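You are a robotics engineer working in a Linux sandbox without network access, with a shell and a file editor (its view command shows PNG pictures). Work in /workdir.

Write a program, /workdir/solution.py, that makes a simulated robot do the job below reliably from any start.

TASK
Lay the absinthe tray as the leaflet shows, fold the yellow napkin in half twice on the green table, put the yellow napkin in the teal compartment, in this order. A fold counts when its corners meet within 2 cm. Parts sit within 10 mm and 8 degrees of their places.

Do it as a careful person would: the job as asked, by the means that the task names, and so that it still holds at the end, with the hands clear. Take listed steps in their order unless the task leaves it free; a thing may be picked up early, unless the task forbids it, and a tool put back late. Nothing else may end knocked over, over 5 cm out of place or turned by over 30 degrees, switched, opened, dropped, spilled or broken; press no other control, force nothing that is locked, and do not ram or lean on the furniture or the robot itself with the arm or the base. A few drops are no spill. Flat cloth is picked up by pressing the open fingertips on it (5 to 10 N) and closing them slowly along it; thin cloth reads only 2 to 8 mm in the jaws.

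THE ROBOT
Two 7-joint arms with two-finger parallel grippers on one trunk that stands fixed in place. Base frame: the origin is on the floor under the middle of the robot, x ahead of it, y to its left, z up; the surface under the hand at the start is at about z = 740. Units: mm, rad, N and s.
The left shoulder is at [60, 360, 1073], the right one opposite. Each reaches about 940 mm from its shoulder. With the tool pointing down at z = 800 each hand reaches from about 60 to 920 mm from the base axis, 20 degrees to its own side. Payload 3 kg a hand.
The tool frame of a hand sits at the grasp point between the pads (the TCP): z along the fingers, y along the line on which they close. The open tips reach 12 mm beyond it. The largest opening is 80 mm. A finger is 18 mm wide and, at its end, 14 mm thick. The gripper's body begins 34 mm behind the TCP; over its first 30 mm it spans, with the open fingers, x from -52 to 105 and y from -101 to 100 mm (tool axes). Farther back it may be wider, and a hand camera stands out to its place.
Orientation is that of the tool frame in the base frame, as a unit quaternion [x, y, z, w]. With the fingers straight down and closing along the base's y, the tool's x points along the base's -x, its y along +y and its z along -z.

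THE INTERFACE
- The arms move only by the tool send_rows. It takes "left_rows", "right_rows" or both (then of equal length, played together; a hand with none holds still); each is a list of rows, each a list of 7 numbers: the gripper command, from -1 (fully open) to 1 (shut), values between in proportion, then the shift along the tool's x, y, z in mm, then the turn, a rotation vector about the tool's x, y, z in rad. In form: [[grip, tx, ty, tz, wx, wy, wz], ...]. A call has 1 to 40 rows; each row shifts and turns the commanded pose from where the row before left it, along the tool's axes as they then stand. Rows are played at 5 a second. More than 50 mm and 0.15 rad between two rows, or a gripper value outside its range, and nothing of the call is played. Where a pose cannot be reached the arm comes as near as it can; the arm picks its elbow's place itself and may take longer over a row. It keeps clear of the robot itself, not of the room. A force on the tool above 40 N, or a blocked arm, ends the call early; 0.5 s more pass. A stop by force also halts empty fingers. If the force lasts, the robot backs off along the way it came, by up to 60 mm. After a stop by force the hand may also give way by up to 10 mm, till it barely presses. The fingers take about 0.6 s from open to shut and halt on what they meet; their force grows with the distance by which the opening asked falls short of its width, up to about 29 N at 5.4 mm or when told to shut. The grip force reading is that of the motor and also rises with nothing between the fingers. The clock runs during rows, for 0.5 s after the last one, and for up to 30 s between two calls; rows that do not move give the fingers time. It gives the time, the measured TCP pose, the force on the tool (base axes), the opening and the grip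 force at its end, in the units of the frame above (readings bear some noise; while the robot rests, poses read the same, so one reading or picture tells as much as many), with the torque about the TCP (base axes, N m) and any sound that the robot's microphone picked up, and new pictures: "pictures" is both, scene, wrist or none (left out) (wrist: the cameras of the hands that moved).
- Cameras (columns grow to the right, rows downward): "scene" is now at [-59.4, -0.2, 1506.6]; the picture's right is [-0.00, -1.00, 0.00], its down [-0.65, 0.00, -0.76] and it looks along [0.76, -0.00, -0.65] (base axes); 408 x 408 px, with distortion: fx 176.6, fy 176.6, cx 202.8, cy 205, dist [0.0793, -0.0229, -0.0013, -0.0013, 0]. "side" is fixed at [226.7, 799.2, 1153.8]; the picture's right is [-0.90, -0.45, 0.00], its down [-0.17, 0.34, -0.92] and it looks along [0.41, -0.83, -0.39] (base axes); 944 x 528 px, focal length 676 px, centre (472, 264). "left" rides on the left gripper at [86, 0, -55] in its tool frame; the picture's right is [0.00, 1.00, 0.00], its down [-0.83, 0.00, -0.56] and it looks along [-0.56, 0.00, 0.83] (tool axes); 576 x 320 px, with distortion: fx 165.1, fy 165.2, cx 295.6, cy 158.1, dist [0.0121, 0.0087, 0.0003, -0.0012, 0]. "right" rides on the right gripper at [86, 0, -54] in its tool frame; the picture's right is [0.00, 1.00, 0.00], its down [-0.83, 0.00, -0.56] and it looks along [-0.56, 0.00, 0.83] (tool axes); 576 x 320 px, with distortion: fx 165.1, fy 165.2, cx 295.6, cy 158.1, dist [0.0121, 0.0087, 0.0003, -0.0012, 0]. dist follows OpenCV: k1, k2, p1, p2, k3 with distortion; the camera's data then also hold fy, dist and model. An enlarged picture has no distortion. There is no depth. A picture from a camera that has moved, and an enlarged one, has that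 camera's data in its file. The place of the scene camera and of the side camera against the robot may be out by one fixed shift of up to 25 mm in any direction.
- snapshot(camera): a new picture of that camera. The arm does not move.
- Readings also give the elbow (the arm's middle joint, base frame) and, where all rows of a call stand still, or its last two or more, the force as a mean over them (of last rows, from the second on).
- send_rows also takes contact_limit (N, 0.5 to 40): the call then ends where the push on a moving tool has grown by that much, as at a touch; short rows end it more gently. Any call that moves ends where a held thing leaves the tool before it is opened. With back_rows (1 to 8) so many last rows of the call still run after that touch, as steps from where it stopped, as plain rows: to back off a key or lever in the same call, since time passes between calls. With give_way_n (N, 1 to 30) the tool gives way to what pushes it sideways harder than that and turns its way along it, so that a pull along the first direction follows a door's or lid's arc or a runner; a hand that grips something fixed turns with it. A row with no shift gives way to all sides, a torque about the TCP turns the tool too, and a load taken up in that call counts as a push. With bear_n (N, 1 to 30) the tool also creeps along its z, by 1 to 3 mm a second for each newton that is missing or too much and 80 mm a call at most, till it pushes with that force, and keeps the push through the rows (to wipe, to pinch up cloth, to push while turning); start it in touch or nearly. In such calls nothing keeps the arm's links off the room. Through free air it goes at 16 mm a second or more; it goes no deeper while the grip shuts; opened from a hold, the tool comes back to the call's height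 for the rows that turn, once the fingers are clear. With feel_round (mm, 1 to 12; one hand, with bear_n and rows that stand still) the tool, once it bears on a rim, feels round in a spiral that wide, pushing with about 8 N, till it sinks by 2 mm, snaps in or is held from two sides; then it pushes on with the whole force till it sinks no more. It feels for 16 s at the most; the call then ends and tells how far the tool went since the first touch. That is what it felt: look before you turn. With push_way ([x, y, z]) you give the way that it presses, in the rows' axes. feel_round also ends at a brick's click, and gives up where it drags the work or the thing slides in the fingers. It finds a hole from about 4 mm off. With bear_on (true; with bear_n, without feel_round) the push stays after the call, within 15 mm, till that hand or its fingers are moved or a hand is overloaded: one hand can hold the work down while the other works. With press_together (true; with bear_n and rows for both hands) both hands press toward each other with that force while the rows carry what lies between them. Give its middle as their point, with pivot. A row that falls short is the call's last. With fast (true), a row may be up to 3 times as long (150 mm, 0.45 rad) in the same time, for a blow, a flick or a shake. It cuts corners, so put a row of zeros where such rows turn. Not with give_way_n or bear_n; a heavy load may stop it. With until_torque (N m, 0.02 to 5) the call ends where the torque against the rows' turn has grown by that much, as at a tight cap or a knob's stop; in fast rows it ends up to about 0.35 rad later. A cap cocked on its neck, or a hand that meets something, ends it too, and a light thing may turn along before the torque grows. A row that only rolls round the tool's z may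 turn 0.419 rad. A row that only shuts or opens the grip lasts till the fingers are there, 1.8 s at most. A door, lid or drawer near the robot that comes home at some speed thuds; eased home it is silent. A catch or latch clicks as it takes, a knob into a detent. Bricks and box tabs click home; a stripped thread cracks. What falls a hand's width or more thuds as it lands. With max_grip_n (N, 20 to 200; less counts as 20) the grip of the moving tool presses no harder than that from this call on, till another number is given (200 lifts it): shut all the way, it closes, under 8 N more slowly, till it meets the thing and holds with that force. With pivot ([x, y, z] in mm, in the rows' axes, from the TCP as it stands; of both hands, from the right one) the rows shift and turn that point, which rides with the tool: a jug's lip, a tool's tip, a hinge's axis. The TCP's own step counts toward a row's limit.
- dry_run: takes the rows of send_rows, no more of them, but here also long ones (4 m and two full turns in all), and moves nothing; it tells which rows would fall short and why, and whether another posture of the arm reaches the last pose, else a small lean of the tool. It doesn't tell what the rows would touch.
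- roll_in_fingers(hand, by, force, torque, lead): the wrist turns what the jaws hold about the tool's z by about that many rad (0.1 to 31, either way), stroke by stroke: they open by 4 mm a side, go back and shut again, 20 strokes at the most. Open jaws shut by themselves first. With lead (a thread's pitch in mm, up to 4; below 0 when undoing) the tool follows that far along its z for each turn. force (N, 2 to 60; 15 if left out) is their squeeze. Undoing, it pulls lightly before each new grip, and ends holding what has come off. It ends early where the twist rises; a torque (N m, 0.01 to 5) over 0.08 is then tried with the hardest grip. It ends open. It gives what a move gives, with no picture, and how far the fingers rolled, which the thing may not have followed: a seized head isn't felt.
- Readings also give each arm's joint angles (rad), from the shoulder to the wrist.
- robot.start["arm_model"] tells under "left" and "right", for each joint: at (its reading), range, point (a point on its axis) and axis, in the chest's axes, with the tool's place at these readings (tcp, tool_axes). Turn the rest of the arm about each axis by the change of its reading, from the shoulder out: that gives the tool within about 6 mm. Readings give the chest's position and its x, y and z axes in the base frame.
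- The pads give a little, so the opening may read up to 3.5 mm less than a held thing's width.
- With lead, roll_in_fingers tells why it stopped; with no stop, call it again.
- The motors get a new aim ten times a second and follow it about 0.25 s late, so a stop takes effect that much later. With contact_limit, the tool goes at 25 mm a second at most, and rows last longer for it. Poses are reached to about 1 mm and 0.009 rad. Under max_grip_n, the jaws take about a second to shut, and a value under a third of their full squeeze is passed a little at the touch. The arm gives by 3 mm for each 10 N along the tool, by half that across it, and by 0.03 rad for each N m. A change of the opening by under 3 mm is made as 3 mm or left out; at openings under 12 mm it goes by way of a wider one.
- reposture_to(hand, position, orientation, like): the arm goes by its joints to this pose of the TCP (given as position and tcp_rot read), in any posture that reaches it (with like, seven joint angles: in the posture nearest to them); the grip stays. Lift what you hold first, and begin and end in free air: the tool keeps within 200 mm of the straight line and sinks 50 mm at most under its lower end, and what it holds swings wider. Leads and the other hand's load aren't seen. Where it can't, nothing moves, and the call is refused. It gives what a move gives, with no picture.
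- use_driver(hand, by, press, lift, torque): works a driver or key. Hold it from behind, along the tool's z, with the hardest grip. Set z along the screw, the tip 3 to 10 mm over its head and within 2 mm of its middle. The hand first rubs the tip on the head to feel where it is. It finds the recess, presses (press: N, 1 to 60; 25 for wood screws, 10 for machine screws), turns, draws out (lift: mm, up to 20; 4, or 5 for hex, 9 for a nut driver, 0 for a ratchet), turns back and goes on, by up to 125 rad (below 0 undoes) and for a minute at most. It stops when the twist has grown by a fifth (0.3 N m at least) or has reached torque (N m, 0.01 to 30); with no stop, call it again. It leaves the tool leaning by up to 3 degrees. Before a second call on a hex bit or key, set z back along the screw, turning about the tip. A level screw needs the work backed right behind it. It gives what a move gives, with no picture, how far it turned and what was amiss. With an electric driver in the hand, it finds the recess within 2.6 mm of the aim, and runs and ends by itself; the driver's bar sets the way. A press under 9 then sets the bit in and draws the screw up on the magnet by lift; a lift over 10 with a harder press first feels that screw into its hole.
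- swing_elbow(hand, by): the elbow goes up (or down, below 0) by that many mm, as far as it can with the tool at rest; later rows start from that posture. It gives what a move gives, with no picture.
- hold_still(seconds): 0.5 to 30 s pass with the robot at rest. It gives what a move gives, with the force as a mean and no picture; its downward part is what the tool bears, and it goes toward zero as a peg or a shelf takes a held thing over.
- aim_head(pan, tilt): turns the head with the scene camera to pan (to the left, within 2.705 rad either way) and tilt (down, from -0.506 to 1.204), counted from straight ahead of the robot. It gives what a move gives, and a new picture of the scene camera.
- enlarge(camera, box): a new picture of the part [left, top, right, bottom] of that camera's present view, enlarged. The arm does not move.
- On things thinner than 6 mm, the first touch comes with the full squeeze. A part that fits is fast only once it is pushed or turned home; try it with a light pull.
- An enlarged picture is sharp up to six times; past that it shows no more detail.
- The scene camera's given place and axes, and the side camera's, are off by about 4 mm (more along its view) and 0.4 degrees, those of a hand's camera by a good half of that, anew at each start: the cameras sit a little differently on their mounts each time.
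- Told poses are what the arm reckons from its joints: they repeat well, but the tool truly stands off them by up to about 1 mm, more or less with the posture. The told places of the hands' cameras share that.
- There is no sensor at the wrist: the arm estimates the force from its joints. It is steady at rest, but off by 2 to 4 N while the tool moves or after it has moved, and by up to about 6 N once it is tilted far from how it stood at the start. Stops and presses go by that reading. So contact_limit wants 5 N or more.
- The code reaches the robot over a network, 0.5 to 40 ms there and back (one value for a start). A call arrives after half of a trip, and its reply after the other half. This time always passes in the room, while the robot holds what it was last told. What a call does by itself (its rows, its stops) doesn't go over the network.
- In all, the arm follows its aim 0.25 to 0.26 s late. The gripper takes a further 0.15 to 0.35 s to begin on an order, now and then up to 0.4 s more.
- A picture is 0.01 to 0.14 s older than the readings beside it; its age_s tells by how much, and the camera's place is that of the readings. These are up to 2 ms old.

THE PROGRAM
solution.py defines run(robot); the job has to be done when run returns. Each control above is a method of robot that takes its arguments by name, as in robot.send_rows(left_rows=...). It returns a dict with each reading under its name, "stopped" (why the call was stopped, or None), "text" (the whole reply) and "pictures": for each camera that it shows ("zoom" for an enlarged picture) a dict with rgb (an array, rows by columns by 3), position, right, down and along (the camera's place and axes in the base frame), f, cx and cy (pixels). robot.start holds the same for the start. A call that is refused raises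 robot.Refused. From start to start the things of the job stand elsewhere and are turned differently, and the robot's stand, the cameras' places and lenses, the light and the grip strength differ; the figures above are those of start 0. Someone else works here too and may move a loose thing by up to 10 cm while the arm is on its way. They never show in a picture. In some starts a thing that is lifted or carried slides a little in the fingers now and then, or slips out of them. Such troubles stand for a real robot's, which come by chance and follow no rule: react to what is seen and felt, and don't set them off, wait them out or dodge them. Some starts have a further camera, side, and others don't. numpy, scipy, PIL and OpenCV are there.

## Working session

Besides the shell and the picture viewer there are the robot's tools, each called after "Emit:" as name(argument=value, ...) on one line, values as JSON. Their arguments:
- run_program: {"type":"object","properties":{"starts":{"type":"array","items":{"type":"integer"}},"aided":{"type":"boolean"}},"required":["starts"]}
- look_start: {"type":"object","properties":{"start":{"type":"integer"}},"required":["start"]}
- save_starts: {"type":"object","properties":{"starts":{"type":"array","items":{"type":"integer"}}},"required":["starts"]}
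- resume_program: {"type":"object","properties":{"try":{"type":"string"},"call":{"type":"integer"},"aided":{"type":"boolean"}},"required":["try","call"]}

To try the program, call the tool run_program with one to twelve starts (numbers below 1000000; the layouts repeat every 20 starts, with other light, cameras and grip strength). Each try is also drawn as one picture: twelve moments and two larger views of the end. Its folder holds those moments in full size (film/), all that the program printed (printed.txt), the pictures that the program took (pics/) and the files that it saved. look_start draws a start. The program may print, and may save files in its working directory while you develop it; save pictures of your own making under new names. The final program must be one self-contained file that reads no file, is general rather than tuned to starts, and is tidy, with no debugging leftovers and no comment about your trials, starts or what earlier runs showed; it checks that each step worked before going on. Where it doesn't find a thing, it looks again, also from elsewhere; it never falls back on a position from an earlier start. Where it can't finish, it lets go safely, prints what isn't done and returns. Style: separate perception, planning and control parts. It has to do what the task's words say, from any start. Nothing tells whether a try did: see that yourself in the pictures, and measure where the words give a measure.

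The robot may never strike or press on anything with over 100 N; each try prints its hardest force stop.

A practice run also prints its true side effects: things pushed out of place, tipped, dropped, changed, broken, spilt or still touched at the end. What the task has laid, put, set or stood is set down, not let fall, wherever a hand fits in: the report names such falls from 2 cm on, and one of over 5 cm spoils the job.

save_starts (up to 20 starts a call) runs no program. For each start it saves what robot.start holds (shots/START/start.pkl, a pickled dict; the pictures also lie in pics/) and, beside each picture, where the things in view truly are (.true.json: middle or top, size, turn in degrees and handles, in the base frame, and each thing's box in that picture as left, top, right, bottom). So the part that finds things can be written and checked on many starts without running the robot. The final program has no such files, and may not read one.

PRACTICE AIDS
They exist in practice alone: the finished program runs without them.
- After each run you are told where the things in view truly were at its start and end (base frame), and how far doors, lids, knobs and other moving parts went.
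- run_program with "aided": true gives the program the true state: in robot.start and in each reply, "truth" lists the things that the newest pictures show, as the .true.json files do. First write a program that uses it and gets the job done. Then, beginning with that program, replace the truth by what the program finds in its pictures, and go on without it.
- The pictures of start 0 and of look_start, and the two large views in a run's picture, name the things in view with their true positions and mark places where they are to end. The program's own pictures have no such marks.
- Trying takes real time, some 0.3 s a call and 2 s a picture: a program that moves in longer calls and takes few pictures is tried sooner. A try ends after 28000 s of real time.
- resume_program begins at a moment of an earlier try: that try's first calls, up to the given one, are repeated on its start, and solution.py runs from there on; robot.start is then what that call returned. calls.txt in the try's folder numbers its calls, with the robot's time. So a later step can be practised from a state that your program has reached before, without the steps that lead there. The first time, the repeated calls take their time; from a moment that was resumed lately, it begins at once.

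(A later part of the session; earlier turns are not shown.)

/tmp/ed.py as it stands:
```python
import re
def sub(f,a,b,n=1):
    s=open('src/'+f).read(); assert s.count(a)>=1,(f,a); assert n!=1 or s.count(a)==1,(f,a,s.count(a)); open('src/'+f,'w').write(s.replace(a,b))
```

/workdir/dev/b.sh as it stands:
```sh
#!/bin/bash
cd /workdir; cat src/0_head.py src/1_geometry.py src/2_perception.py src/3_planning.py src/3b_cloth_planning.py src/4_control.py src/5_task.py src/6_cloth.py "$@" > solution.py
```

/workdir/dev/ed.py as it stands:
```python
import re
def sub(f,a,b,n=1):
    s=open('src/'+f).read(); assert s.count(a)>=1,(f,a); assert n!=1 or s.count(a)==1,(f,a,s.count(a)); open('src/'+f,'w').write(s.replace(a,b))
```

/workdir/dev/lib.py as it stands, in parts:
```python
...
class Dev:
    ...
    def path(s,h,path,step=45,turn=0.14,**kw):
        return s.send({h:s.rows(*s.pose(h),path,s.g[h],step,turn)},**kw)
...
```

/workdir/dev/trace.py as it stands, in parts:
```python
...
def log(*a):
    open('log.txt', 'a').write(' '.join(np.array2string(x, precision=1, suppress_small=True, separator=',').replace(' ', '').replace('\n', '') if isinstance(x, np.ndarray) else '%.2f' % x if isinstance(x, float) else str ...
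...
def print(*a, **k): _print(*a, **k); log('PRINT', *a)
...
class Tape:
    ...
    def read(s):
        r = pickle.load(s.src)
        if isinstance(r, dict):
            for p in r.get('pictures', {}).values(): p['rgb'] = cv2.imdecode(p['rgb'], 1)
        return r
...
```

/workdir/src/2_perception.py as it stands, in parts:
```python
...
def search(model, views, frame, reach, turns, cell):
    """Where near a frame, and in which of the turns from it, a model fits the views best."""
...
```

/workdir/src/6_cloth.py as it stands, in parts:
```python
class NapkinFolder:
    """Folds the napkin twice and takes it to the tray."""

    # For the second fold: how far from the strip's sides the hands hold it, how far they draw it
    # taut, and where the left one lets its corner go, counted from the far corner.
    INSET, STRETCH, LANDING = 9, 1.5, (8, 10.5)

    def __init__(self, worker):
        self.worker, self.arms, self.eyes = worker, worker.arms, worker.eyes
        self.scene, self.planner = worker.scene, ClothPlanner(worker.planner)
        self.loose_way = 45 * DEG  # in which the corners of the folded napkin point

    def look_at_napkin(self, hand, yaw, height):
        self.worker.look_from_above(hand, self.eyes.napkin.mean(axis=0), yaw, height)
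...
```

View /tmp/m.png

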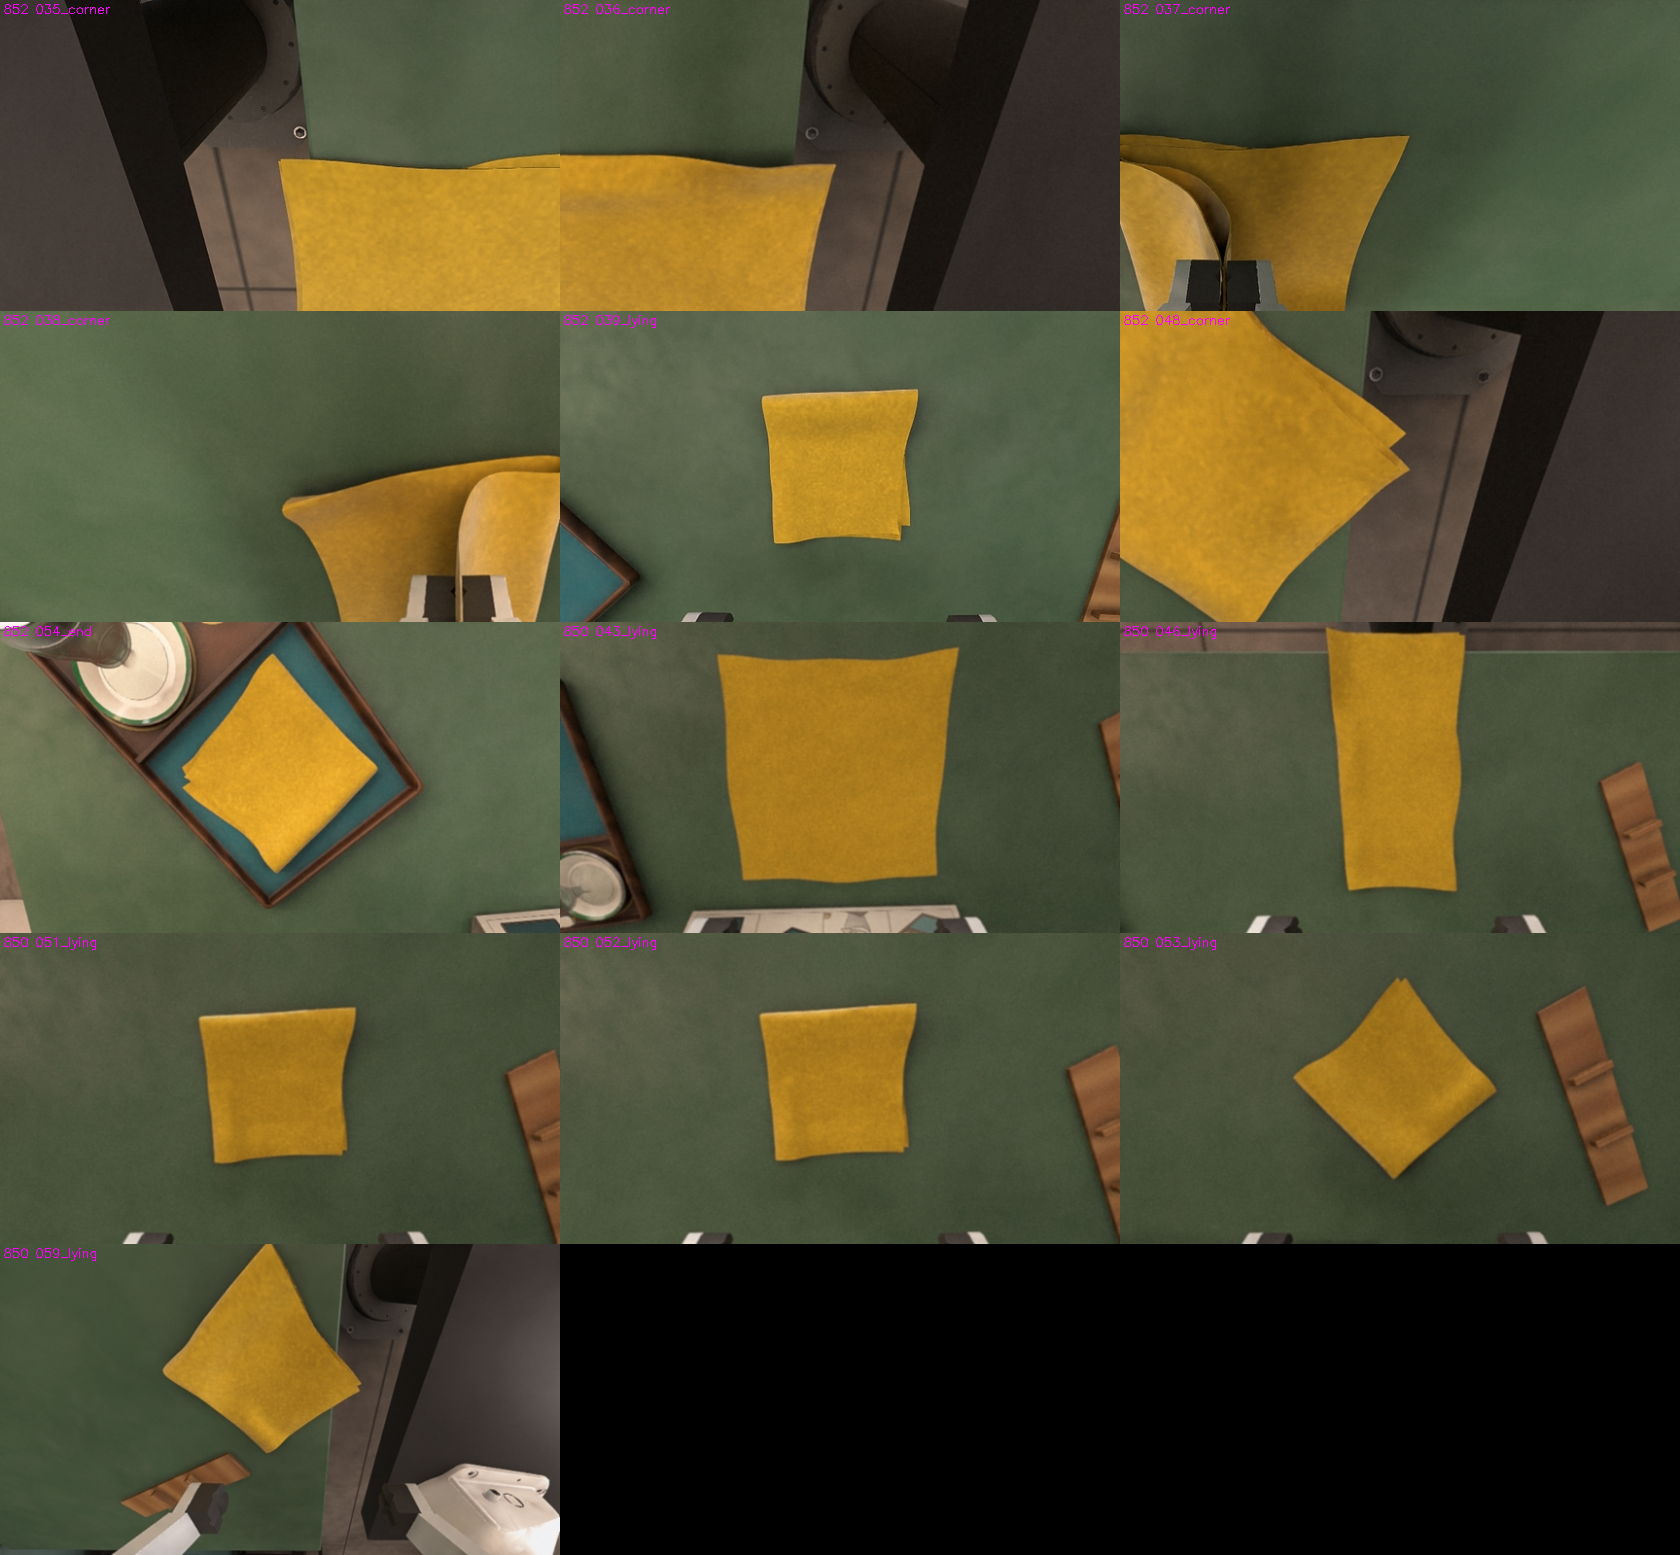

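```bash
cd /workdir && python3 - <<'E'
import glob,re,numpy as np,json
D=[]
for d in sorted(glob.glob('runs/08[6-8]_*')):
    try: L=open(d+'/log.txt').read().split('\n')
    except: continue
    f=[l for l in L if 'NAP folded' in l and 'B [[' in l]
    if not f: continue
    lean=[l for l in L if 'NAP clamp' in l][0].split('lean')[1].split()[0]
    F=[l for l in L if 'LANE' in l][0].split()[2]
    B=np.array(json.loads(re.search(r'B (\[\[.*\]\])',f[-1]).group(1)))
    D.append(B); print(d[5:],lean,F,B.tolist())
D=np.array(D,float)
print(D.mean(0).round(1),D.std(0).round(1))
for s in (0,-2,-3,-4,-5,-6):
  for t in (-2,0,2):
    E=D.copy(); E[:,2:]+=(s,t)
    S=np.linalg.norm(E[:,:,None]-E[:,None],axis=-1).max((1,2))
    print(s,t,S.mean().round(1),np.sort(S)[-4:].round(1))
E
```

```text
086_start802 27 419.96 [[10, -3], [6, -13], [7, -6], [11, -4]]
086_start803 27 369.49 [[13, -3], [6, -13], [7, -7], [11, -8]]
086_start804 27 419.83 [[13, -3], [9, -13], [9, -5], [13, -5]]
086_start805 27 420.08 [[9, -2], [4, -12], [8, -3], [14, -3]]
086_start808 27 468.84 [[3, 1], [-3, -9], [7, -8], [10, -2]]
086_start810 22 268.96 [[6, 1], [3, -13], [4, -7], [16, -4]]
086_start812 22 269.84 [[8, 0], [5, -15], [3, -14], [16, -7]]
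086_start813 27 370.56 [[13, -2], [8, -11], [9, -2], [13, -2]]
086_start814 27 419.65 [[7, -1], [2, -11], [9, -9], [12, -7]]
086_start816 22 269.23 [[5, 2], [1, -11], [6, -6], [13, -7]]
086_start817 27 419.54 [[10, -1], [5, -10], [8, -6], [13, -8]]
087_start820 27 368.79 [[11, -2], [5, -11], [9, -5], [13, -5]]
087_start821 28 319.43 [[10, -1], [6, -10], [6, -5], [11, -7]]
087_start822 27 419.95 [[12, -3], [7, -11], [8, -5], [12, -7]]
087_start826 27 469.96 [[8, -1], [3, -10], [7, -8], [10, -5]]
087_start827 27 369.91 [[13, -1], [9, -12], [8, -3], [13, -3]]
087_start828 27 469.20 [[8, -2], [2, -12], [9, -8], [12, -5]]
087_start829 27 370.25 [[13, -4], [7, -15], [9, -5], [13, -4]]
087_start831 27 469.97 [[10, -1], [5, -10], [9, -5], [12, -5]]
087_start835 27 468.75 [[10, 0], [4, -10], [8, -8], [14, -7]]
087_start838 27 320.24 [[12, -1], [6, -11], [8, -2], [11, -3]]
087_start839 27 420.46 [[10, -4], [6, -14], [8, -7], [12, -7]]
088_start847 28 369.88 [[12, -4], [7, -14], [7, -5], [12, -6]]
088_start850 22 269.02 [[6, -1], [3, -13], [8, -10], [13, -6]]
088_start851 27 469.18 [[4, 2], [1, -9], [7, -8], [11, -8]]
088_start852 22 269.04 [[4, 1], [1, -12], [13, -11], [21, -10]]
088_start855 27 468.84 [[6, -1], [1, -11], [9, -8], [12, -5]]
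088_start856 22 269.29 [[7, -1], [4, -16], [6, -12], [16, -7]]
088_start858 27 319.96 [[10, -2], [3, -12], [8, -7], [12, -6]]
[[  9.1  -1.3]
 [  4.3 -11.9]
 [  7.7  -6.7]
 [ 12.8  -5.6]] [[3.  1.6]
 [2.7 1.8]
 [1.8 2.8]
 [2.2 1.9]]
0 -2 12.3 [14.8 15.3 16.8 21.4]
0 0 12.3 [15.3 15.3 15.8 20.2]
0 2 12.7 [15.8 16.3 17.  20.4]
-2 -2 12.1 [14.3 15.3 17.5 19.8]
-2 0 12.0 [14.3 15.3 15.7 18.6]
-2 2 12.2 [15.3 15.3 15.6 18.4]
-3 -2 12.0 [14.3 15.3 17.9 19.1]
-3 0 11.9 [14.3 15.3 16.1 17.8]
-3 2 12.1 [14.9 15.3 15.3 17.5]
-4 -2 12.0 [14.3 15.3 18.4 18.4]
-4 0 11.9 [14.3 15.3 16.6 17. ]
-4 2 12.0 [14.3 15.3 15.3 16.5]
-5 -2 12.1 [14.3 15.3 17.7 18.9]
-5 0 11.9 [14.3 15.3 16.3 17.2]
-5 2 12.0 [14.3 15.3 15.5 15.6]
-6 -2 12.2 [14.3 15.3 17.  19.4]
-6 0 11.9 [14.3 15.3 15.6 17.8]
-6 2 12.0 [14.3 14.6 15.3 16.3]
```

```bash
cd /workdir && cp -r src old/src_088 && python3 - <<'E'
import sys; sys.path.insert(0,'dev')
from ed import sub
sub('6_cloth.py','9, 1.5, (8, 10.5)','9, 1.5, (4, 10)')
E
bash dev/b.sh && wc -l solution.py && python3 -c "import solution" && cat src/0_head.py
```

```text
1891 solution.py
"""Lay the absinthe tray, fold the napkin twice and put it in the teal compartment.

Units are mm and rad. A pose is [x, y, z, yaw, pitch, roll] of a tool in the base frame, with
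all angles zero for fingers down and the camera toward the robot. A frame is [x, y, z, yaw] of
an upright thing, taken at the middle of its foot.
"""
import itertools
import math
from collections import namedtuple

import cv2
import numpy as np
from scipy import ndimage, optimize
from scipy.spatial.transform import Rotation

# ======================================================================== the things

HANDS = ('left', 'right')
SIDE = {'left': 1, 'right': -1}
OTHER = {'left': 'right', 'right': 'left'}
UP = np.array([0.0, 0.0, 1.0])
DEG = math.pi / 180

TABLE = 740.0
NAPKIN_SIDE = 300.0
NAPKIN_SIZES = {'open': (307, 314), 'folded once': (154, 312), 'folded twice': (156, 160)}
PARTS = ('carafe', 'saucer', 'glass', 'spoon', 'cube')  # in the leaflet's order
HEIGHT = {'carafe': 108, 'saucer': 18, 'glass': 127, 'spoon': 4, 'cube': 16, 'rest': 18}
ROUND = 24  # so many turns stand for all those of a round part
SYMMETRY = {'carafe': ROUND, 'saucer': ROUND, 'glass': ROUND, 'spoon': 1, 'cube': 4}

# In the tray's frame y points to the end with the rings; in the spoon's, x points to its tip.
SMALL_RING = (61.4, 103.8, 6.0)
LARGE_RING = (-39.5, 103.8, 6.0)
COMPARTMENT = (0.0, -66.0, 6.0)
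BLADE_MIDDLE = 25.3
PLACES = {'carafe': SMALL_RING, 'saucer': LARGE_RING, 'glass': (*LARGE_RING[:2], 11),
          'spoon': (LARGE_RING[0] - BLADE_MIDDLE, LARGE_RING[1], 138),
          'cube': (*LARGE_RING[:2], 140)}
SUPPORT = {'carafe': 'tray', 'saucer': 'tray', 'glass': 'saucer', 'spoon': 'glass', 'cube': 'spoon'}

# Upright prisms that enclose each thing: x, y, half length, half width, rounding, top.
SOLIDS = {
    'table': [(350, 0, 350, 2000, 0, 0)],
    'carafe': [(0, 0, 0, 0, 27, 80), (0, 0, 0, 0, 17, 108)],
    'saucer': [(0, 0, 0, 0, 55, 18)],
    'glass': [(0, 0, 0, 0, 37, 127)],
    'spoon': [(-42, 0, 33, 5, 1, 4), (33, 0, 27, 4, 16, 4)],
    'cube': [(0, 0, 8, 8, 0, 16)],
    'rest': [(0, 0, 120, 25, 0, 18)],
    'tray': [(0, 0, 107, 172, 0, 6), (104.5, 0, 3, 172, 0, 22), (-104.5, 0, 3, 172, 0, 22),
             (0, 169.5, 107, 3, 0, 22), (0, -169.5, 107, 3, 0, 22), (0, 38, 107, 4, 0, 22)],
    'leaflet': [(100 + s / 2, 0, 100 - s / 2, 212, 0, 1.75 * (s + 25)) for s in range(0, 150, 25)],
}


class Trouble(Exception):
    """A step went wrong in a way that another look and another try may mend."""


class Unfinished(Exception):
    """A step could not be done."""
```

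Emit:
run_program(starts=[1000,1001,1002,1003,1004,1005,1006,1007,1008,1009,1010,1012], aided=false)

```text
start 1000: the program ran to its end; ended at 583 s after 277 calls; force stops 0; side effects: none; picture: runs/089_start1000/film.png
truly, at the start (base frame, mm): walnut serving tray middle [602.0, -323.0, 751.0], turned -109.0 degrees; corked water carafe middle [806.0, 349.0, 794.0], turned 2.0 degrees; green-rimmed saucer middle [556.0, 222.0, 749.0], turned -172.0 degrees; absinthe glass middle [692.0, 263.0, 803.0], turned -173.0 degrees; slotted spoon middle [488.0, 363.0, 760.0], turned -179.0 degrees; sugar cube middle [726.0, 92.0, 748.0], turned 171.0 degrees; yellow napkin middle [566.0, 4.0, 740.0], its own corners [[403.0, 154.0, 741.0], [416.0, -148.0, 741.0], [720.0, -140.0, 741.0], [706.0, 162.0, 741.0]], 100% lying open; green table top [720.0, 0.0, 740.0], turned -90.0 degrees; teal compartment top [539.0, -302.0, 746.0], turned -109.0 degrees; spoon rest middle [507.0, 363.0, 749.0], turned -89.0 degrees; leaflet middle [916.0, 17.0, 873.0], turned -89.0 degrees
truly, at the end (base frame, mm): walnut serving tray middle [602.0, -323.0, 751.0], turned -109.0 degrees; corked water carafe middle [682.0, -414.0, 800.0], turned -106.0 degrees; green-rimmed saucer middle [712.0, -314.0, 755.0], turned 112.0 degrees; absinthe glass middle [712.0, -317.0, 814.0], turned 139.0 degrees; slotted spoon middle [720.0, -294.0, 880.0], turned 72.0 degrees; sugar cube middle [713.0, -317.0, 888.0], turned -108.0 degrees; yellow napkin middle [540.0, -299.0, 749.0], its own corners [[635.0, -256.0, 747.0], [626.0, -253.0, 748.0], [619.0, -251.0, 750.0], [624.0, -263.0, 747.0]], 27% lying open; green table top [720.0, 0.0, 740.0], turned -90.0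 degrees; teal compartment top [539.0, -302.0, 746.0], turned -109.0 degrees

start 1001: the program ran to its end; ended at 758 s after 380 calls; force stops 0; side effects: none; picture: runs/089_start1001/film.png
truly, at the start (base frame, mm): walnut serving tray middle [505.0, -369.0, 751.0], turned -168.0 degrees; corked water carafe middle [699.0, 450.0, 794.0], turned -124.0 degrees; green-rimmed saucer middle [469.0, 252.0, 749.0], turned -116.0 degrees; absinthe glass middle [608.0, 263.0, 803.0], turned -152.0 degrees; slotted spoon middle [464.0, 412.0, 760.0], turned 166.0 degrees; sugar cube middle [714.0, 240.0, 748.0], turned 143.0 degrees; yellow napkin middle [516.0, 4.0, 740.0], its own corners [[353.0, 154.0, 741.0], [366.0, -148.0, 741.0], [670.0, -141.0, 741.0], [656.0, 162.0, 741.0]], 100% lying open; green table top [670.0, 0.0, 740.0], turned -90.0 degrees; teal compartment top [491.0, -305.0, 746.0], turned -168.0 degrees; leaflet middle [811.0, -128.0, 873.0], turned -93.0 degrees; spoon rest middle [482.0, 408.0, 749.0], turned -104.0 degrees
truly, at the end (base frame, mm): walnut serving tray middle [505.0, -369.0, 751.0], turned -168.0 degrees; corked water carafe middle [466.0, -482.0, 800.0], turned 175.0 degrees; green-rimmed saucer middle [565.0, -460.0, 755.0], turned 25.0 degrees; absinthe glass middle [564.0, -461.0, 814.0], turned 175.0 degrees; slotted spoon middle [591.0, -455.0, 880.0], turned 12.0 degrees; sugar cube middle [567.0, -461.0, 888.0], turned 12.0 degrees; yellow napkin middle [492.0, -314.0, 749.0], its own corners [[430.0, -396.0, 747.0], [431.0, -391.0, 749.0], [439.0, -389.0, 750.0], [434.0, -386.0, 747.0]], 28% lying open; green table top [670.0, 0.0, 740.0], turned -90.0 degrees; teal compartment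 top [491.0, -305.0, 746.0], turned -168.0 degrees
Looking again: stopped in row 8 (left hand): the held thing left the tool; the commanded pose is now the measured one
Looking again: the saucer is not where it was
Looking again: the right hand fell short

start 1002: the program ran to its end; ended at 586 s after 292 calls; force stops 0; side effects: none; picture: runs/089_start1002/film.png
truly, at the start (base frame, mm): walnut serving tray middle [623.0, -251.0, 751.0], turned 97.0 degrees; corked water carafe middle [813.0, 105.0, 794.0], turned 175.0 degrees; green-rimmed saucer middle [558.0, 295.0, 749.0], turned -115.0 degrees; absinthe glass middle [852.0, 414.0, 803.0], turned -180.0 degrees; slotted spoon middle [596.0, 458.0, 760.0], turned 175.0 degrees; sugar cube middle [695.0, 297.0, 748.0], turned 4.0 degrees; yellow napkin middle [616.0, 54.0, 740.0], its own corners [[453.0, 204.0, 741.0], [466.0, -98.0, 741.0], [770.0, -91.0, 741.0], [756.0, 212.0, 741.0]], 100% lying open; green table top [770.0, 50.0, 740.0], turned -90.0 degrees; teal compartment top [689.0, -243.0, 746.0], turned 97.0 degrees; spoon rest middle [615.0, 456.0, 749.0], turned -95.0 degrees
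truly, at the end (base frame, mm): walnut serving tray middle [623.0, -251.0, 751.0], turned 97.0 degrees; corked water carafe middle [513.0, -205.0, 800.0], turned 109.0 degrees; green-rimmed saucer middle [527.0, -304.0, 755.0], turned -48.0 degrees; absinthe glass middle [527.0, -303.0, 814.0], turned 158.0 degrees; slotted spoon middle [531.0, -328.0, 880.0], turned -82.0 degrees; sugar cube middle [527.0, -303.0, 888.0], turned 9.0 degrees; yellow napkin middle [694.0, -244.0, 749.0], its own corners [[626.0, -320.0, 747.0], [629.0, -317.0, 748.0], [636.0, -315.0, 750.0], [630.0, -309.0, 747.0]], 27% lying open; green table top [770.0, 50.0, 740.0], turned -90.0 degrees; teal compartment top [689.0, -243.0, 746.0], turned 97.0 degrees
Looking again: the cube is not where it was put
Looking again: the cube is not where it was put
Not done: the last check of the tray (given up after 2 tries)

start 1003: the program ran to its end; ended at 573 s after 270 calls; force stops 0; side effects: none; picture: runs/089_start1003/film.png
truly, at the start (base frame, mm): walnut serving tray middle [638.0, -368.0, 751.0], turned 100.0 degrees; corked water carafe middle [754.0, 332.0, 794.0], turned 29.0 degrees; green-rimmed saucer middle [451.0, 242.0, 749.0], turned -73.0 degrees; absinthe glass middle [671.0, 218.0, 803.0], turned 71.0 degrees; slotted spoon middle [580.0, 422.0, 760.0], turned -176.0 degrees; sugar cube middle [426.0, 374.0, 748.0], turned -91.0 degrees; yellow napkin middle [566.0, 4.0, 740.0], its own corners [[403.0, 154.0, 741.0], [416.0, -148.0, 741.0], [720.0, -141.0, 741.0], [706.0, 162.0, 741.0]], 100% lying open; green table top [720.0, 0.0, 740.0], turned -90.0 degrees; teal compartment top [703.0, -356.0, 746.0], turned 100.0 degrees;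 spoon rest middle [599.0, 424.0, 749.0], turned -86.0 degrees
truly, at the end (base frame, mm): walnut serving tray middle [638.0, -368.0, 751.0], turned 100.0 degrees; corked water carafe middle [526.0, -327.0, 800.0], turned 25.0 degrees; green-rimmed saucer middle [545.0, -428.0, 755.0], turned -34.0 degrees; absinthe glass middle [546.0, -428.0, 814.0], turned 67.0 degrees; slotted spoon middle [551.0, -453.0, 880.0], turned -80.0 degrees; sugar cube middle [547.0, -427.0, 888.0], turned -170.0 degrees; yellow napkin middle [706.0, -355.0, 749.0], its own corners [[647.0, -439.0, 747.0], [648.0, -433.0, 749.0], [655.0, -432.0, 750.0], [652.0, -428.0, 747.0]], 27% lying open; green table top [720.0, 0.0, 740.0], turned -90.0 degrees; teal compartment top [703.0, -356.0, 746.0], turned 100.0 degrees

start 1004: the program ran to its end; ended at 670 s after 314 calls; force stops 0; side effects: none; picture: runs/089_start1004/film.png
truly, at the start (base frame, mm): walnut serving tray middle [656.0, -367.0, 751.0], turned -104.0 degrees; corked water carafe middle [804.0, 340.0, 794.0], turned -155.0 degrees; green-rimmed saucer middle [481.0, 226.0, 749.0], turned 16.0 degrees; absinthe glass middle [694.0, 286.0, 803.0], turned -21.0 degrees; slotted spoon middle [551.0, 387.0, 760.0], turned 178.0 degrees; sugar cube middle [593.0, 309.0, 748.0], turned 170.0 degrees; yellow napkin middle [616.0, 4.0, 740.0], its own corners [[453.0, 154.0, 741.0], [466.0, -148.0, 741.0], [770.0, -140.0, 741.0], [756.0, 162.0, 741.0]], 100% lying open; green table top [770.0, 0.0, 740.0], turned -90.0 degrees; teal compartment top [592.0, -351.0, 746.0], turned -104.0 degrees; spoon rest middle [570.0, 386.0, 749.0], turned -92.0 degrees; leaflet middle [883.0, 65.0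, 873.0], turned -88.0 degrees
truly, at the end (base frame, mm): walnut serving tray middle [656.0, -367.0, 751.0], turned -104.0 degrees; corked water carafe middle [743.0, -451.0, 800.0], turned 102.0 degrees; green-rimmed saucer middle [764.0, -355.0, 755.0], turned -60.0 degrees; absinthe glass middle [766.0, -352.0, 814.0], turned -80.0 degrees; slotted spoon middle [772.0, -327.0, 880.0], turned 77.0 degrees; sugar cube middle [765.0, -351.0, 888.0], turned 77.0 degrees; yellow napkin middle [585.0, -351.0, 749.0], its own corners [[678.0, -304.0, 747.0], [671.0, -305.0, 748.0], [665.0, -304.0, 750.0], [669.0, -312.0, 747.0]], 27% lying open; green table top [770.0, 0.0, 740.0], turned -90.0 degrees; teal compartment top [592.0, -351.0, 746.0], turned -104.0 degrees

start 1005: the program ran to its end; ended at 548 s after 261 calls; force stops 0; side effects: none; picture: runs/089_start1005/film.png
truly, at the start (base frame, mm): walnut serving tray middle [605.0, -377.0, 751.0], turned -17.0 degrees; corked water carafe middle [696.0, 284.0, 794.0], turned -79.0 degrees; green-rimmed saucer middle [504.0, 263.0, 749.0], turned -80.0 degrees; absinthe glass middle [518.0, 469.0, 803.0], turned -133.0 degrees; slotted spoon middle [601.0, 375.0, 760.0], turned 180.0 degrees; sugar cube middle [718.0, 182.0, 748.0], turned 168.0 degrees; yellow napkin middle [650.0, 3.0, 740.0], its own corners [[483.0, 149.0, 741.0], [504.0, -153.0, 741.0], [808.0, -137.0, 741.0], [786.0, 165.0, 741.0]], 100% lying open; green table top [770.0, 0.0, 740.0], turned -90.0 degrees; teal compartment top [586.0, -440.0, 746.0], turned -17.0 degrees; spoon rest middle [620.0, 375.0, 749.0], turned -90.0 degrees
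truly, at the end (base frame, mm): walnut serving tray middle [605.0, -377.0, 751.0], turned -17.0 degrees; corked water carafe middle [695.0, -298.0, 800.0], turned -140.0 degrees; green-rimmed saucer middle [597.0, -265.0, 755.0], turned -157.0 degrees; absinthe glass middle [597.0, -265.0, 814.0], turned -151.0 degrees; slotted spoon middle [575.0, -259.0, 880.0], turned 163.0 degrees; sugar cube middle [599.0, -267.0, 888.0], turned -17.0 degrees; yellow napkin middle [583.0, -445.0, 749.0], its own corners [[544.0, -349.0, 748.0], [546.0, -356.0, 749.0], [547.0, -363.0, 750.0], [548.0, -358.0, 747.0]], 27% lying open; green table top [770.0, 0.0, 740.0], turned -90.0 degrees; teal compartment top [586.0, -440.0, 746.0], turned -17.0 degrees

start 1006: the program ran to its end; ended at 611 s after 290 calls; force stops 0; side effects: none; picture: runs/089_start1006/film.png
truly, at the start (base frame, mm): walnut serving tray middle [735.0, -216.0, 751.0], turned 93.0 degrees; corked water carafe middle [835.0, 354.0, 794.0], turned -136.0 degrees; green-rimmed saucer middle [537.0, 326.0, 749.0], turned -85.0 degrees; absinthe glass middle [679.0, 325.0, 803.0], turned 152.0 degrees; slotted spoon middle [670.0, 492.0, 760.0], turned 158.0 degrees; sugar cube middle [779.0, 287.0, 748.0], turned -101.0 degrees; yellow napkin middle [688.0, 95.0, 740.0], its own corners [[524.0, 244.0, 741.0], [539.0, -59.0, 741.0], [843.0, -48.0, 741.0], [827.0, 254.0, 741.0]], 100% lying open; green table top [820.0, 100.0, 740.0], turned -90.0 degrees; teal compartment top [801.0, -212.0, 746.0], turned 93.0 degrees; spoon rest middle [687.0, 485.0, 749.0], turned -112.0 degrees
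truly, at the end (base frame, mm): walnut serving tray middle [735.0, -216.0, 751.0], turned 93.0 degrees; corked water carafe middle [628.0, -161.0, 800.0], turned -178.0 degrees; green-rimmed saucer middle [636.0, -258.0, 755.0], turned -20.0 degrees; absinthe glass middle [635.0, -261.0, 814.0], turned 112.0 degrees; slotted spoon middle [636.0, -287.0, 880.0], turned -87.0 degrees; sugar cube middle [636.0, -264.0, 888.0], turned -177.0 degrees; yellow napkin middle [795.0, -208.0, 749.0], its own corners [[719.0, -136.0, 747.0], [727.0, -138.0, 748.0], [727.0, -148.0, 749.0], [731.0, -140.0, 747.0]], 27% lying open; green table top [820.0, 100.0, 740.0], turned -90.0 degrees; teal compartment top [801.0, -212.0, 746.0], turned 93.0 degrees
Looking again: the glass is not where it was

start 1007: the program ran to its end; ended at 631 s after 335 calls; force stops 1, the hardest at 40 N; side effects: wj linen is still touched; picture: runs/089_start1007/film.png
truly, at the start (base frame, mm): walnut serving tray middle [583.0, -261.0, 751.0], turned -38.0 degrees; corked water carafe middle [751.0, 308.0, 794.0], turned -127.0 degrees; green-rimmed saucer middle [449.0, 334.0, 749.0], turned 87.0 degrees; absinthe glass middle [599.0, 298.0, 803.0], turned 3.0 degrees; slotted spoon middle [633.0, 493.0, 760.0], turned 153.0 degrees; sugar cube middle [726.0, 194.0, 748.0], turned 96.0 degrees; yellow napkin middle [566.0, 104.0, 740.0], its own corners [[403.0, 254.0, 741.0], [416.0, -48.0, 741.0], [720.0, -41.0, 741.0], [706.0, 262.0, 741.0]], 100% lying open; green table top [720.0, 100.0, 740.0], turned -90.0 degrees; teal compartment top [543.0, -313.0, 746.0], turned -38.0 degrees; spoon rest middle [650.0, 484.0, 749.0], turned -117.0 degrees; leaflet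 middle [954.0, 15.0, 873.0], turned -91.0 degrees
truly, at the end (base frame, mm): walnut serving tray middle [583.0, -261.0, 751.0], turned -38.0 degrees; corked water carafe middle [694.0, -217.0, 800.0], turned -135.0 degrees; green-rimmed saucer middle [615.0, -153.0, 755.0], turned -13.0 degrees; absinthe glass middle [614.0, -155.0, 814.0], turned -36.0 degrees; slotted spoon middle [595.0, -139.0, 880.0], turned 142.0 degrees; sugar cube middle [615.0, -155.0, 888.0], turned 52.0 degrees; yellow napkin middle [337.0, -617.0, 855.0], its own corners [[417.0, -508.0, 741.0], [300.0, -688.0, 777.0], [345.0, -638.0, 1065.0], [291.0, -686.0, 795.0]], 16% lying open; green table top [720.0, 100.0, 740.0], turned -90.0 degrees; teal compartment top [543.0, -313.0, 746.0], turned -38.0 degrees
Looking again: the napkin is not seen lying within the compartment
Looking again: the napkin is not seen lying within the compartment
Looking again: the napkin is not seen lying within the compartment
Not done: smoothing it there, the last check of the tray (given up after 3 tries)

start 1008: the program ran to its end; ended at 627 s after 294 calls; force stops 0; side effects: none; picture: runs/089_start1008/film.png
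truly, at the start (base frame, mm): walnut serving tray middle [672.0, -430.0, 751.0], turned -85.0 degrees; corked water carafe middle [768.0, 220.0, 794.0], turned 40.0 degrees; green-rimmed saucer middle [542.0, 170.0, 749.0], turned -91.0 degrees; absinthe glass middle [613.0, 420.0, 803.0], turned -74.0 degrees; slotted spoon middle [651.0, 325.0, 760.0], turned 180.0 degrees; sugar cube middle [566.0, 251.0, 748.0], turned 2.0 degrees; yellow napkin middle [650.0, -15.0, 740.0], its own corners [[490.0, 137.0, 741.0], [499.0, -164.0, 741.0], [802.0, -160.0, 741.0], [790.0, 142.0, 741.0]], 100% lying open; green table top [820.0, -50.0, 740.0], turned -90.0 degrees; teal compartment top [606.0, -435.0, 746.0], turned -85.0 degrees
truly, at the end (base frame, mm): walnut serving tray middle [672.0, -430.0, 751.0], turned -85.0 degrees; corked water carafe middle [781.0, -481.0, 800.0], turned -30.0 degrees; green-rimmed saucer middle [774.0, -381.0, 755.0], turned -145.0 degrees; absinthe glass middle [773.0, -380.0, 814.0], turned -143.0 degrees; slotted spoon middle [771.0, -354.0, 880.0], turned 95.0 degrees; sugar cube middle [773.0, -379.0, 888.0], turned -85.0 degrees; yellow napkin middle [601.0, -436.0, 749.0], its own corners [[672.0, -360.0, 747.0], [666.0, -364.0, 748.0], [659.0, -364.0, 750.0], [669.0, -372.0, 747.0]], 27% lying open; green table top [820.0, -50.0, 740.0], turned -90.0 degrees; teal compartment top [606.0, -435.0, 746.0], turned -85.0 degrees

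start 1009: the program ran to its end; ended at 590 s after 276 calls; force stops 0; side effects: none; picture: runs/089_start1009/film.png
truly, at the start (base frame, mm): walnut serving tray middle [630.0, -337.0, 751.0], turned 90.0 degrees; corked water carafe middle [708.0, 185.0, 794.0], turned -177.0 degrees; green-rimmed saucer middle [546.0, 193.0, 749.0], turned -92.0 degrees; absinthe glass middle [867.0, 294.0, 803.0], turned 91.0 degrees; slotted spoon middle [633.0, 335.0, 760.0], turned -171.0 degrees; sugar cube middle [735.0, 13.0, 748.0], turned -12.0 degrees; yellow napkin middle [566.0, -46.0, 740.0], its own corners [[403.0, 104.0, 741.0], [416.0, -198.0, 741.0], [720.0, -190.0, 741.0], [706.0, 112.0, 741.0]], 100% lying open; green table top [720.0, -50.0, 740.0], turned -90.0 degrees; teal compartment top [696.0, -337.0, 746.0], turned 90.0 degrees; spoon rest middle [652.0, 338.0, 749.0], turned -81.0 degrees; leaflet middle [957.0, -159.0, 873.0], turned -89.0 degrees
truly, at the end (base frame, mm): walnut serving tray middle [630.0, -337.0, 751.0], turned 90.0 degrees; corked water carafe middle [527.0, -273.0, 800.0], turned 138.0 degrees; green-rimmed saucer middle [529.0, -378.0, 755.0], turned -104.0 degrees; absinthe glass middle [528.0, -377.0, 814.0], turned 76.0 degrees; slotted spoon middle [528.0, -402.0, 880.0], turned -89.0 degrees; sugar cube middle [528.0, -377.0, 888.0], turned 0.0 degrees; yellow napkin middle [689.0, -334.0, 749.0], its own corners [[623.0, -256.0, 748.0], [625.0, -262.0, 749.0], [626.0, -269.0, 750.0], [628.0, -264.0, 747.0]], 28% lying open; green table top [720.0, -50.0, 740.0], turned -90.0 degrees; teal compartment top [696.0, -337.0, 746.0], turned 90.0 degrees

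start 1010: the program ran to its end; ended at 539 s after 263 calls; force stops 0; side effects: none; picture: runs/089_start1010/film.png
truly, at the start (base frame, mm): walnut serving tray middle [535.0, -536.0, 751.0], turned -81.0 degrees; corked water carafe middle [564.0, 114.0, 794.0], turned 178.0 degrees; green-rimmed saucer middle [383.0, 169.0, 749.0], turned -88.0 degrees; absinthe glass middle [759.0, 249.0, 803.0], turned 40.0 degrees; slotted spoon middle [479.0, 314.0, 760.0], turned -152.0 degrees; sugar cube middle [498.0, 101.0, 748.0], turned -33.0 degrees; yellow napkin middle [476.0, -106.0, 740.0], its own corners [[315.0, 47.0, 741.0], [324.0, -256.0, 741.0], [627.0, -253.0, 741.0], [619.0, 50.0, 741.0]], 100% lying open; green table top [620.0, -100.0, 740.0], turned -90.0 degrees; teal compartment top [470.0, -546.0, 746.0], turned -81.0 degrees; leaflet middle [771.0, -125.0, 873.0], turned -88.0 degrees; spoon rest middle [496.0, 323.0, 749.0], turned -62.0 degrees
truly, at the end (base frame, mm): walnut serving tray middle [535.0, -536.0, 751.0], turned -81.0 degrees; corked water carafe middle [645.0, -582.0, 800.0], turned 112.0 degrees; green-rimmed saucer middle [630.0, -480.0, 755.0], turned 177.0 degrees; absinthe glass middle [631.0, -481.0, 814.0], turned -10.0 degrees; slotted spoon middle [629.0, -457.0, 880.0], turned 99.0 degrees; sugar cube middle [633.0, -481.0, 888.0], turned -81.0 degrees; yellow napkin middle [465.0, -547.0, 749.0], its own corners [[528.0, -465.0, 747.0], [521.0, -467.0, 749.0], [515.0, -468.0, 750.0], [519.0, -476.0, 747.0]], 27% lying open; green table top [620.0, -100.0, 740.0], turned -90.0 degrees; teal compartment top [470.0, -546.0, 746.0], turned -81.0 degrees; gold-rimmed coupe middle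 [524.0, 948.0, 795.0], turned -53.0 degrees

start 1012: the program ran to its end; ended at 605 s after 298 calls; force stops 0; side effects: none; picture: runs/089_start1012/film.png
truly, at the start (base frame, mm): walnut serving tray middle [486.0, -429.0, 751.0], turned 130.0 degrees; corked water carafe middle [352.0, 402.0, 794.0], turned -109.0 degrees; green-rimmed saucer middle [345.0, 202.0, 749.0], turned -92.0 degrees; absinthe glass middle [468.0, 235.0, 803.0], turned 92.0 degrees; slotted spoon middle [536.0, 337.0, 760.0], turned 177.0 degrees; sugar cube middle [481.0, 42.0, 749.0], turned -70.0 degrees; yellow napkin middle [466.0, -46.0, 740.0], its own corners [[303.0, 104.0, 741.0], [316.0, -198.0, 741.0], [620.0, -191.0, 741.0], [606.0, 112.0, 741.0]], 100% lying open; green table top [620.0, -50.0, 740.0], turned -90.0 degrees; teal compartment top [536.0, -387.0, 746.0], turned 130.0 degrees; leaflet middle [779.0, 69.0, 873.0], turned -85.0 degrees; spoon rest middle [555.0, 336.0, 749.0], turned -93.0 degrees
truly, at the end (base frame, mm): walnut serving tray middle [486.0, -429.0, 751.0], turned 130.0 degrees; corked water carafe middle [367.0, -449.0, 800.0], turned -39.0 degrees; green-rimmed saucer middle [435.0, -526.0, 755.0], turned 52.0 degrees; absinthe glass middle [434.0, -526.0, 814.0], turned 70.0 degrees; slotted spoon middle [448.0, -544.0, 880.0], turned -51.0 degrees; sugar cube middle [432.0, -526.0, 888.0], turned -140.0 degrees; yellow napkin middle [534.0, -394.0, 750.0], its own corners [[435.0, -373.0, 747.0], [439.0, -373.0, 749.0], [441.0, -381.0, 752.0], [447.0, -368.0, 747.0]], 28% lying open; green table top [620.0, -50.0, 740.0], turned -90.0 degrees; teal compartment top [536.0, -387.0, 746.0], turned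 130.0 degrees
Looking again: the right hand fell short
Looking again: the glass is not where it was
```

View /workdir/runs/089_start1007/film.png

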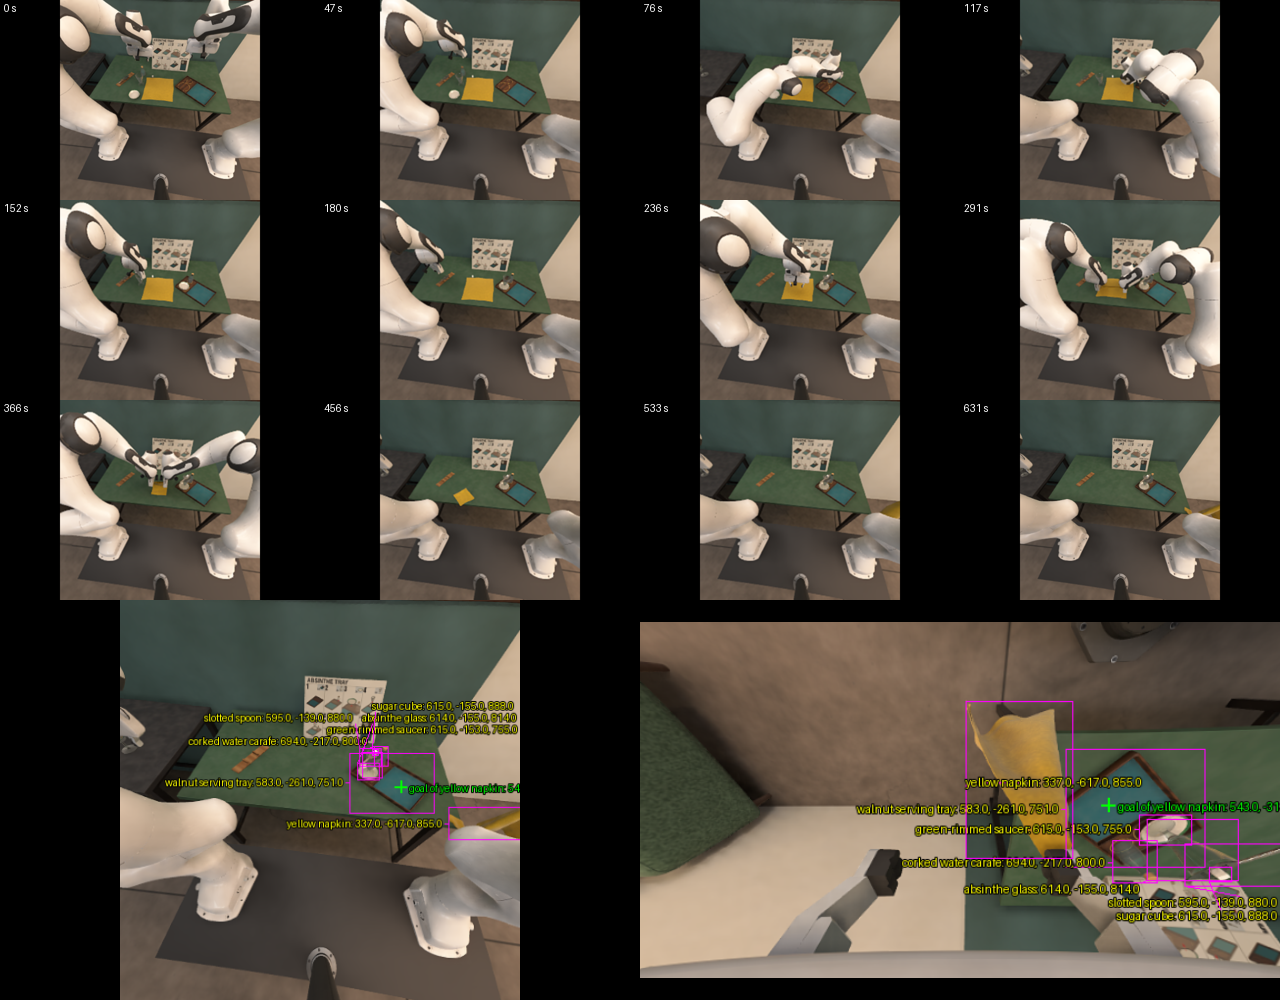

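```bash
cd /workdir; ls runs/089_start1007 runs/089_start1007/pics | tr '\n' ' ' | cut -c1-3000; sed -n 225,275p runs/089_start1007/calls.txt | tr '\n' ';'; cat runs/089_start1007/printed.txt
```

```text
runs/089_start1007: calls.txt film film.png pics printed.txt solution.py  runs/089_start1007/pics: 000_left.json 000_left.png 000_right.json 000_right.png 000_scene.json 000_scene.png 000_side.json 000_side.png 003_zoom.json 003_zoom.png 004_zoom.json 004_zoom.png 005_zoom.json 005_zoom.png 006_zoom.json 006_zoom.png 009_zoom.json 009_zoom.png 010_zoom.json 010_zoom.png 012_zoom.json 012_zoom.png 013_zoom.json 013_zoom.png 018_zoom.json 018_zoom.png 024_zoom.json 024_zoom.png 026_zoom.json 026_zoom.png 035_zoom.json 035_zoom.png 042_zoom.json 042_zoom.png 051_zoom.json 051_zoom.png 053_zoom.json 053_zoom.png 063_zoom.json 063_zoom.png 070_zoom.json 070_zoom.png 079_zoom.json 079_zoom.png 081_zoom.json 081_zoom.png 089_zoom.json 089_zoom.png 096_zoom.json 096_zoom.png 099_zoom.json 099_zoom.png 101_zoom.json 101_zoom.png 108_zoom.json 108_zoom.png 109_zoom.json 109_zoom.png 115_zoom.json 115_zoom.png 118_zoom.json 118_zoom.png 120_zoom.json 120_zoom.png 128_zoom.json 128_zoom.png 134_zoom.json 134_zoom.png 137_zoom.json 137_zoom.png 140_zoom.json 140_zoom.png 149_zoom.json 149_zoom.png 151_zoom.json 151_zoom.png 156_zoom.json 156_zoom.png 157_zoom.json 157_zoom.png 179_zoom.json 179_zoom.png 181_zoom.json 181_zoom.png 184_zoom.json 184_zoom.png 205_zoom.json 205_zoom.png 206_zoom.json 206_zoom.png 217_zoom.json 217_zoom.png 223_zoom.json 223_zoom.png 236_zoom.json 236_zoom.png 240_zoom.json 240_zoom.png 242_zoom.json 242_zoom.png 244_zoom.json 244_zoom.png 246_zoom.json 246_zoom.png 248_zoom.json 248_zoom.png 250_zoom.json 250_zoom.png 259_zoom.json 259_zoom.png 260_zoom.json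 260_zoom.png 281_zoom.json 281_zoom.png 287_zoom.json 287_zoom.png 294_zoom.json 294_zoom.png 295_zoom.json 295_zoom.png 296_zoom.json 296_zoom.png 297_zoom.json 297_zoom.png 299_zoom.json 299_zoom.png 300_zoom.json 300_zoom.png 302_zoom.json 302_zoom.png 303_zoom.json 303_zoom.png 309_zoom.json 309_zoom.png 313_zoom.json 313_zoom.png 314_zoom.json 314_zoom.png 315_zoom.json 315_zoom.png 316_zoom.json 316_zoom.png 319_zoom.json 319_zoom.png 320_zoom.json 320_zoom.png 322_zoom.json 322_zoom.png 323_zoom.json 323_zoom.png 325_zoom.json 325_zoom.png 326_zoom.json 326_zoom.png 327_zoom.json 327_zoom.png 328_zoom.json 328_zoom.png 330_zoom.json 330_zoom.png 331_zoom.json 331_zoom.png 333_zoom.json 333_zoom.png 334_zoom.json 334_zoom.png 341_zoom.json 341_zoom.png 347_zoom.json 347_zoom.png 348_zoom.json 348_zoom.png 349_zoom.json 349_zoom.png 350_zoom.json 350_zoom.png 352_zoom.json 352_zoom.png 353_zoom.json 353_zoom.png 355_zoom.json 355_zoom.png 356_zoom.json 356_zoom.png 358_zoom.json 358_zoom.png 359_zoom.json 359_zoom.png 360_zoom.json 360_zoom.png 361_zoom.json 361_zoom.png 363_zoom.json 363_zoom.png 364_zoom.json 364_zoom.png 366_zoom.json 366_zoom.png 367_zoom.json 367_zoom.png 
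225 466.9 s enlarge;226 467.0 s enlarge;227 467.0 s dry_run;228 468.2 s reposture_to;229 469.2 s reposture_to;230 470.1 s reposture_to;231 471.1 s reposture_to;232 472.0 s reposture_to;233 473.1 s send_rows;234 478.9 s send_rows;235 480.4 s send_rows;236 485.8 s send_rows;237 487.1 s reposture_to;238 495.9 s send_rows;239 499.1 s send_rows;240 500.2 s send_rows;241 505.2 s send_rows;242 506.7 s send_rows;243 508.7 s send_rows;244 511.6 s send_rows;245 511.7 s enlarge;246 517.0 s send_rows;247 518.3 s send_rows;248 520.4 s send_rows;249 522.0 s send_rows;250 526.5 s send_rows;251 526.6 s enlarge;252 531.0 s send_rows;253 532.2 s reposture_to;254 533.5 s reposture_to;255 534.7 s send_rows;256 537.5 s send_rows;257 537.5 s enlarge;258 537.6 s enlarge;259 537.6 s enlarge;260 537.6 s enlarge;261 539.2 s send_rows;262 539.2 s enlarge;263 539.3 s enlarge;264 541.0 s send_rows;265 541.0 s enlarge;266 541.1 s enlarge;267 543.6 s reposture_to;268 548.8 s send_rows;269 550.0 s reposture_to;270 551.2 s reposture_to;271 553.4 s send_rows;272 553.4 s enlarge;273 557.8 s send_rows;274 558.6 s send_rows;275 561.3 s send_rows;Looking again: the napkin is not seen lying within the compartment
Looking again: the napkin is not seen lying within the compartment
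Looking again: the napkin is not seen lying within the compartment
Not done: smoothing it there, the last check of the tray (given up after 3 tries)
```

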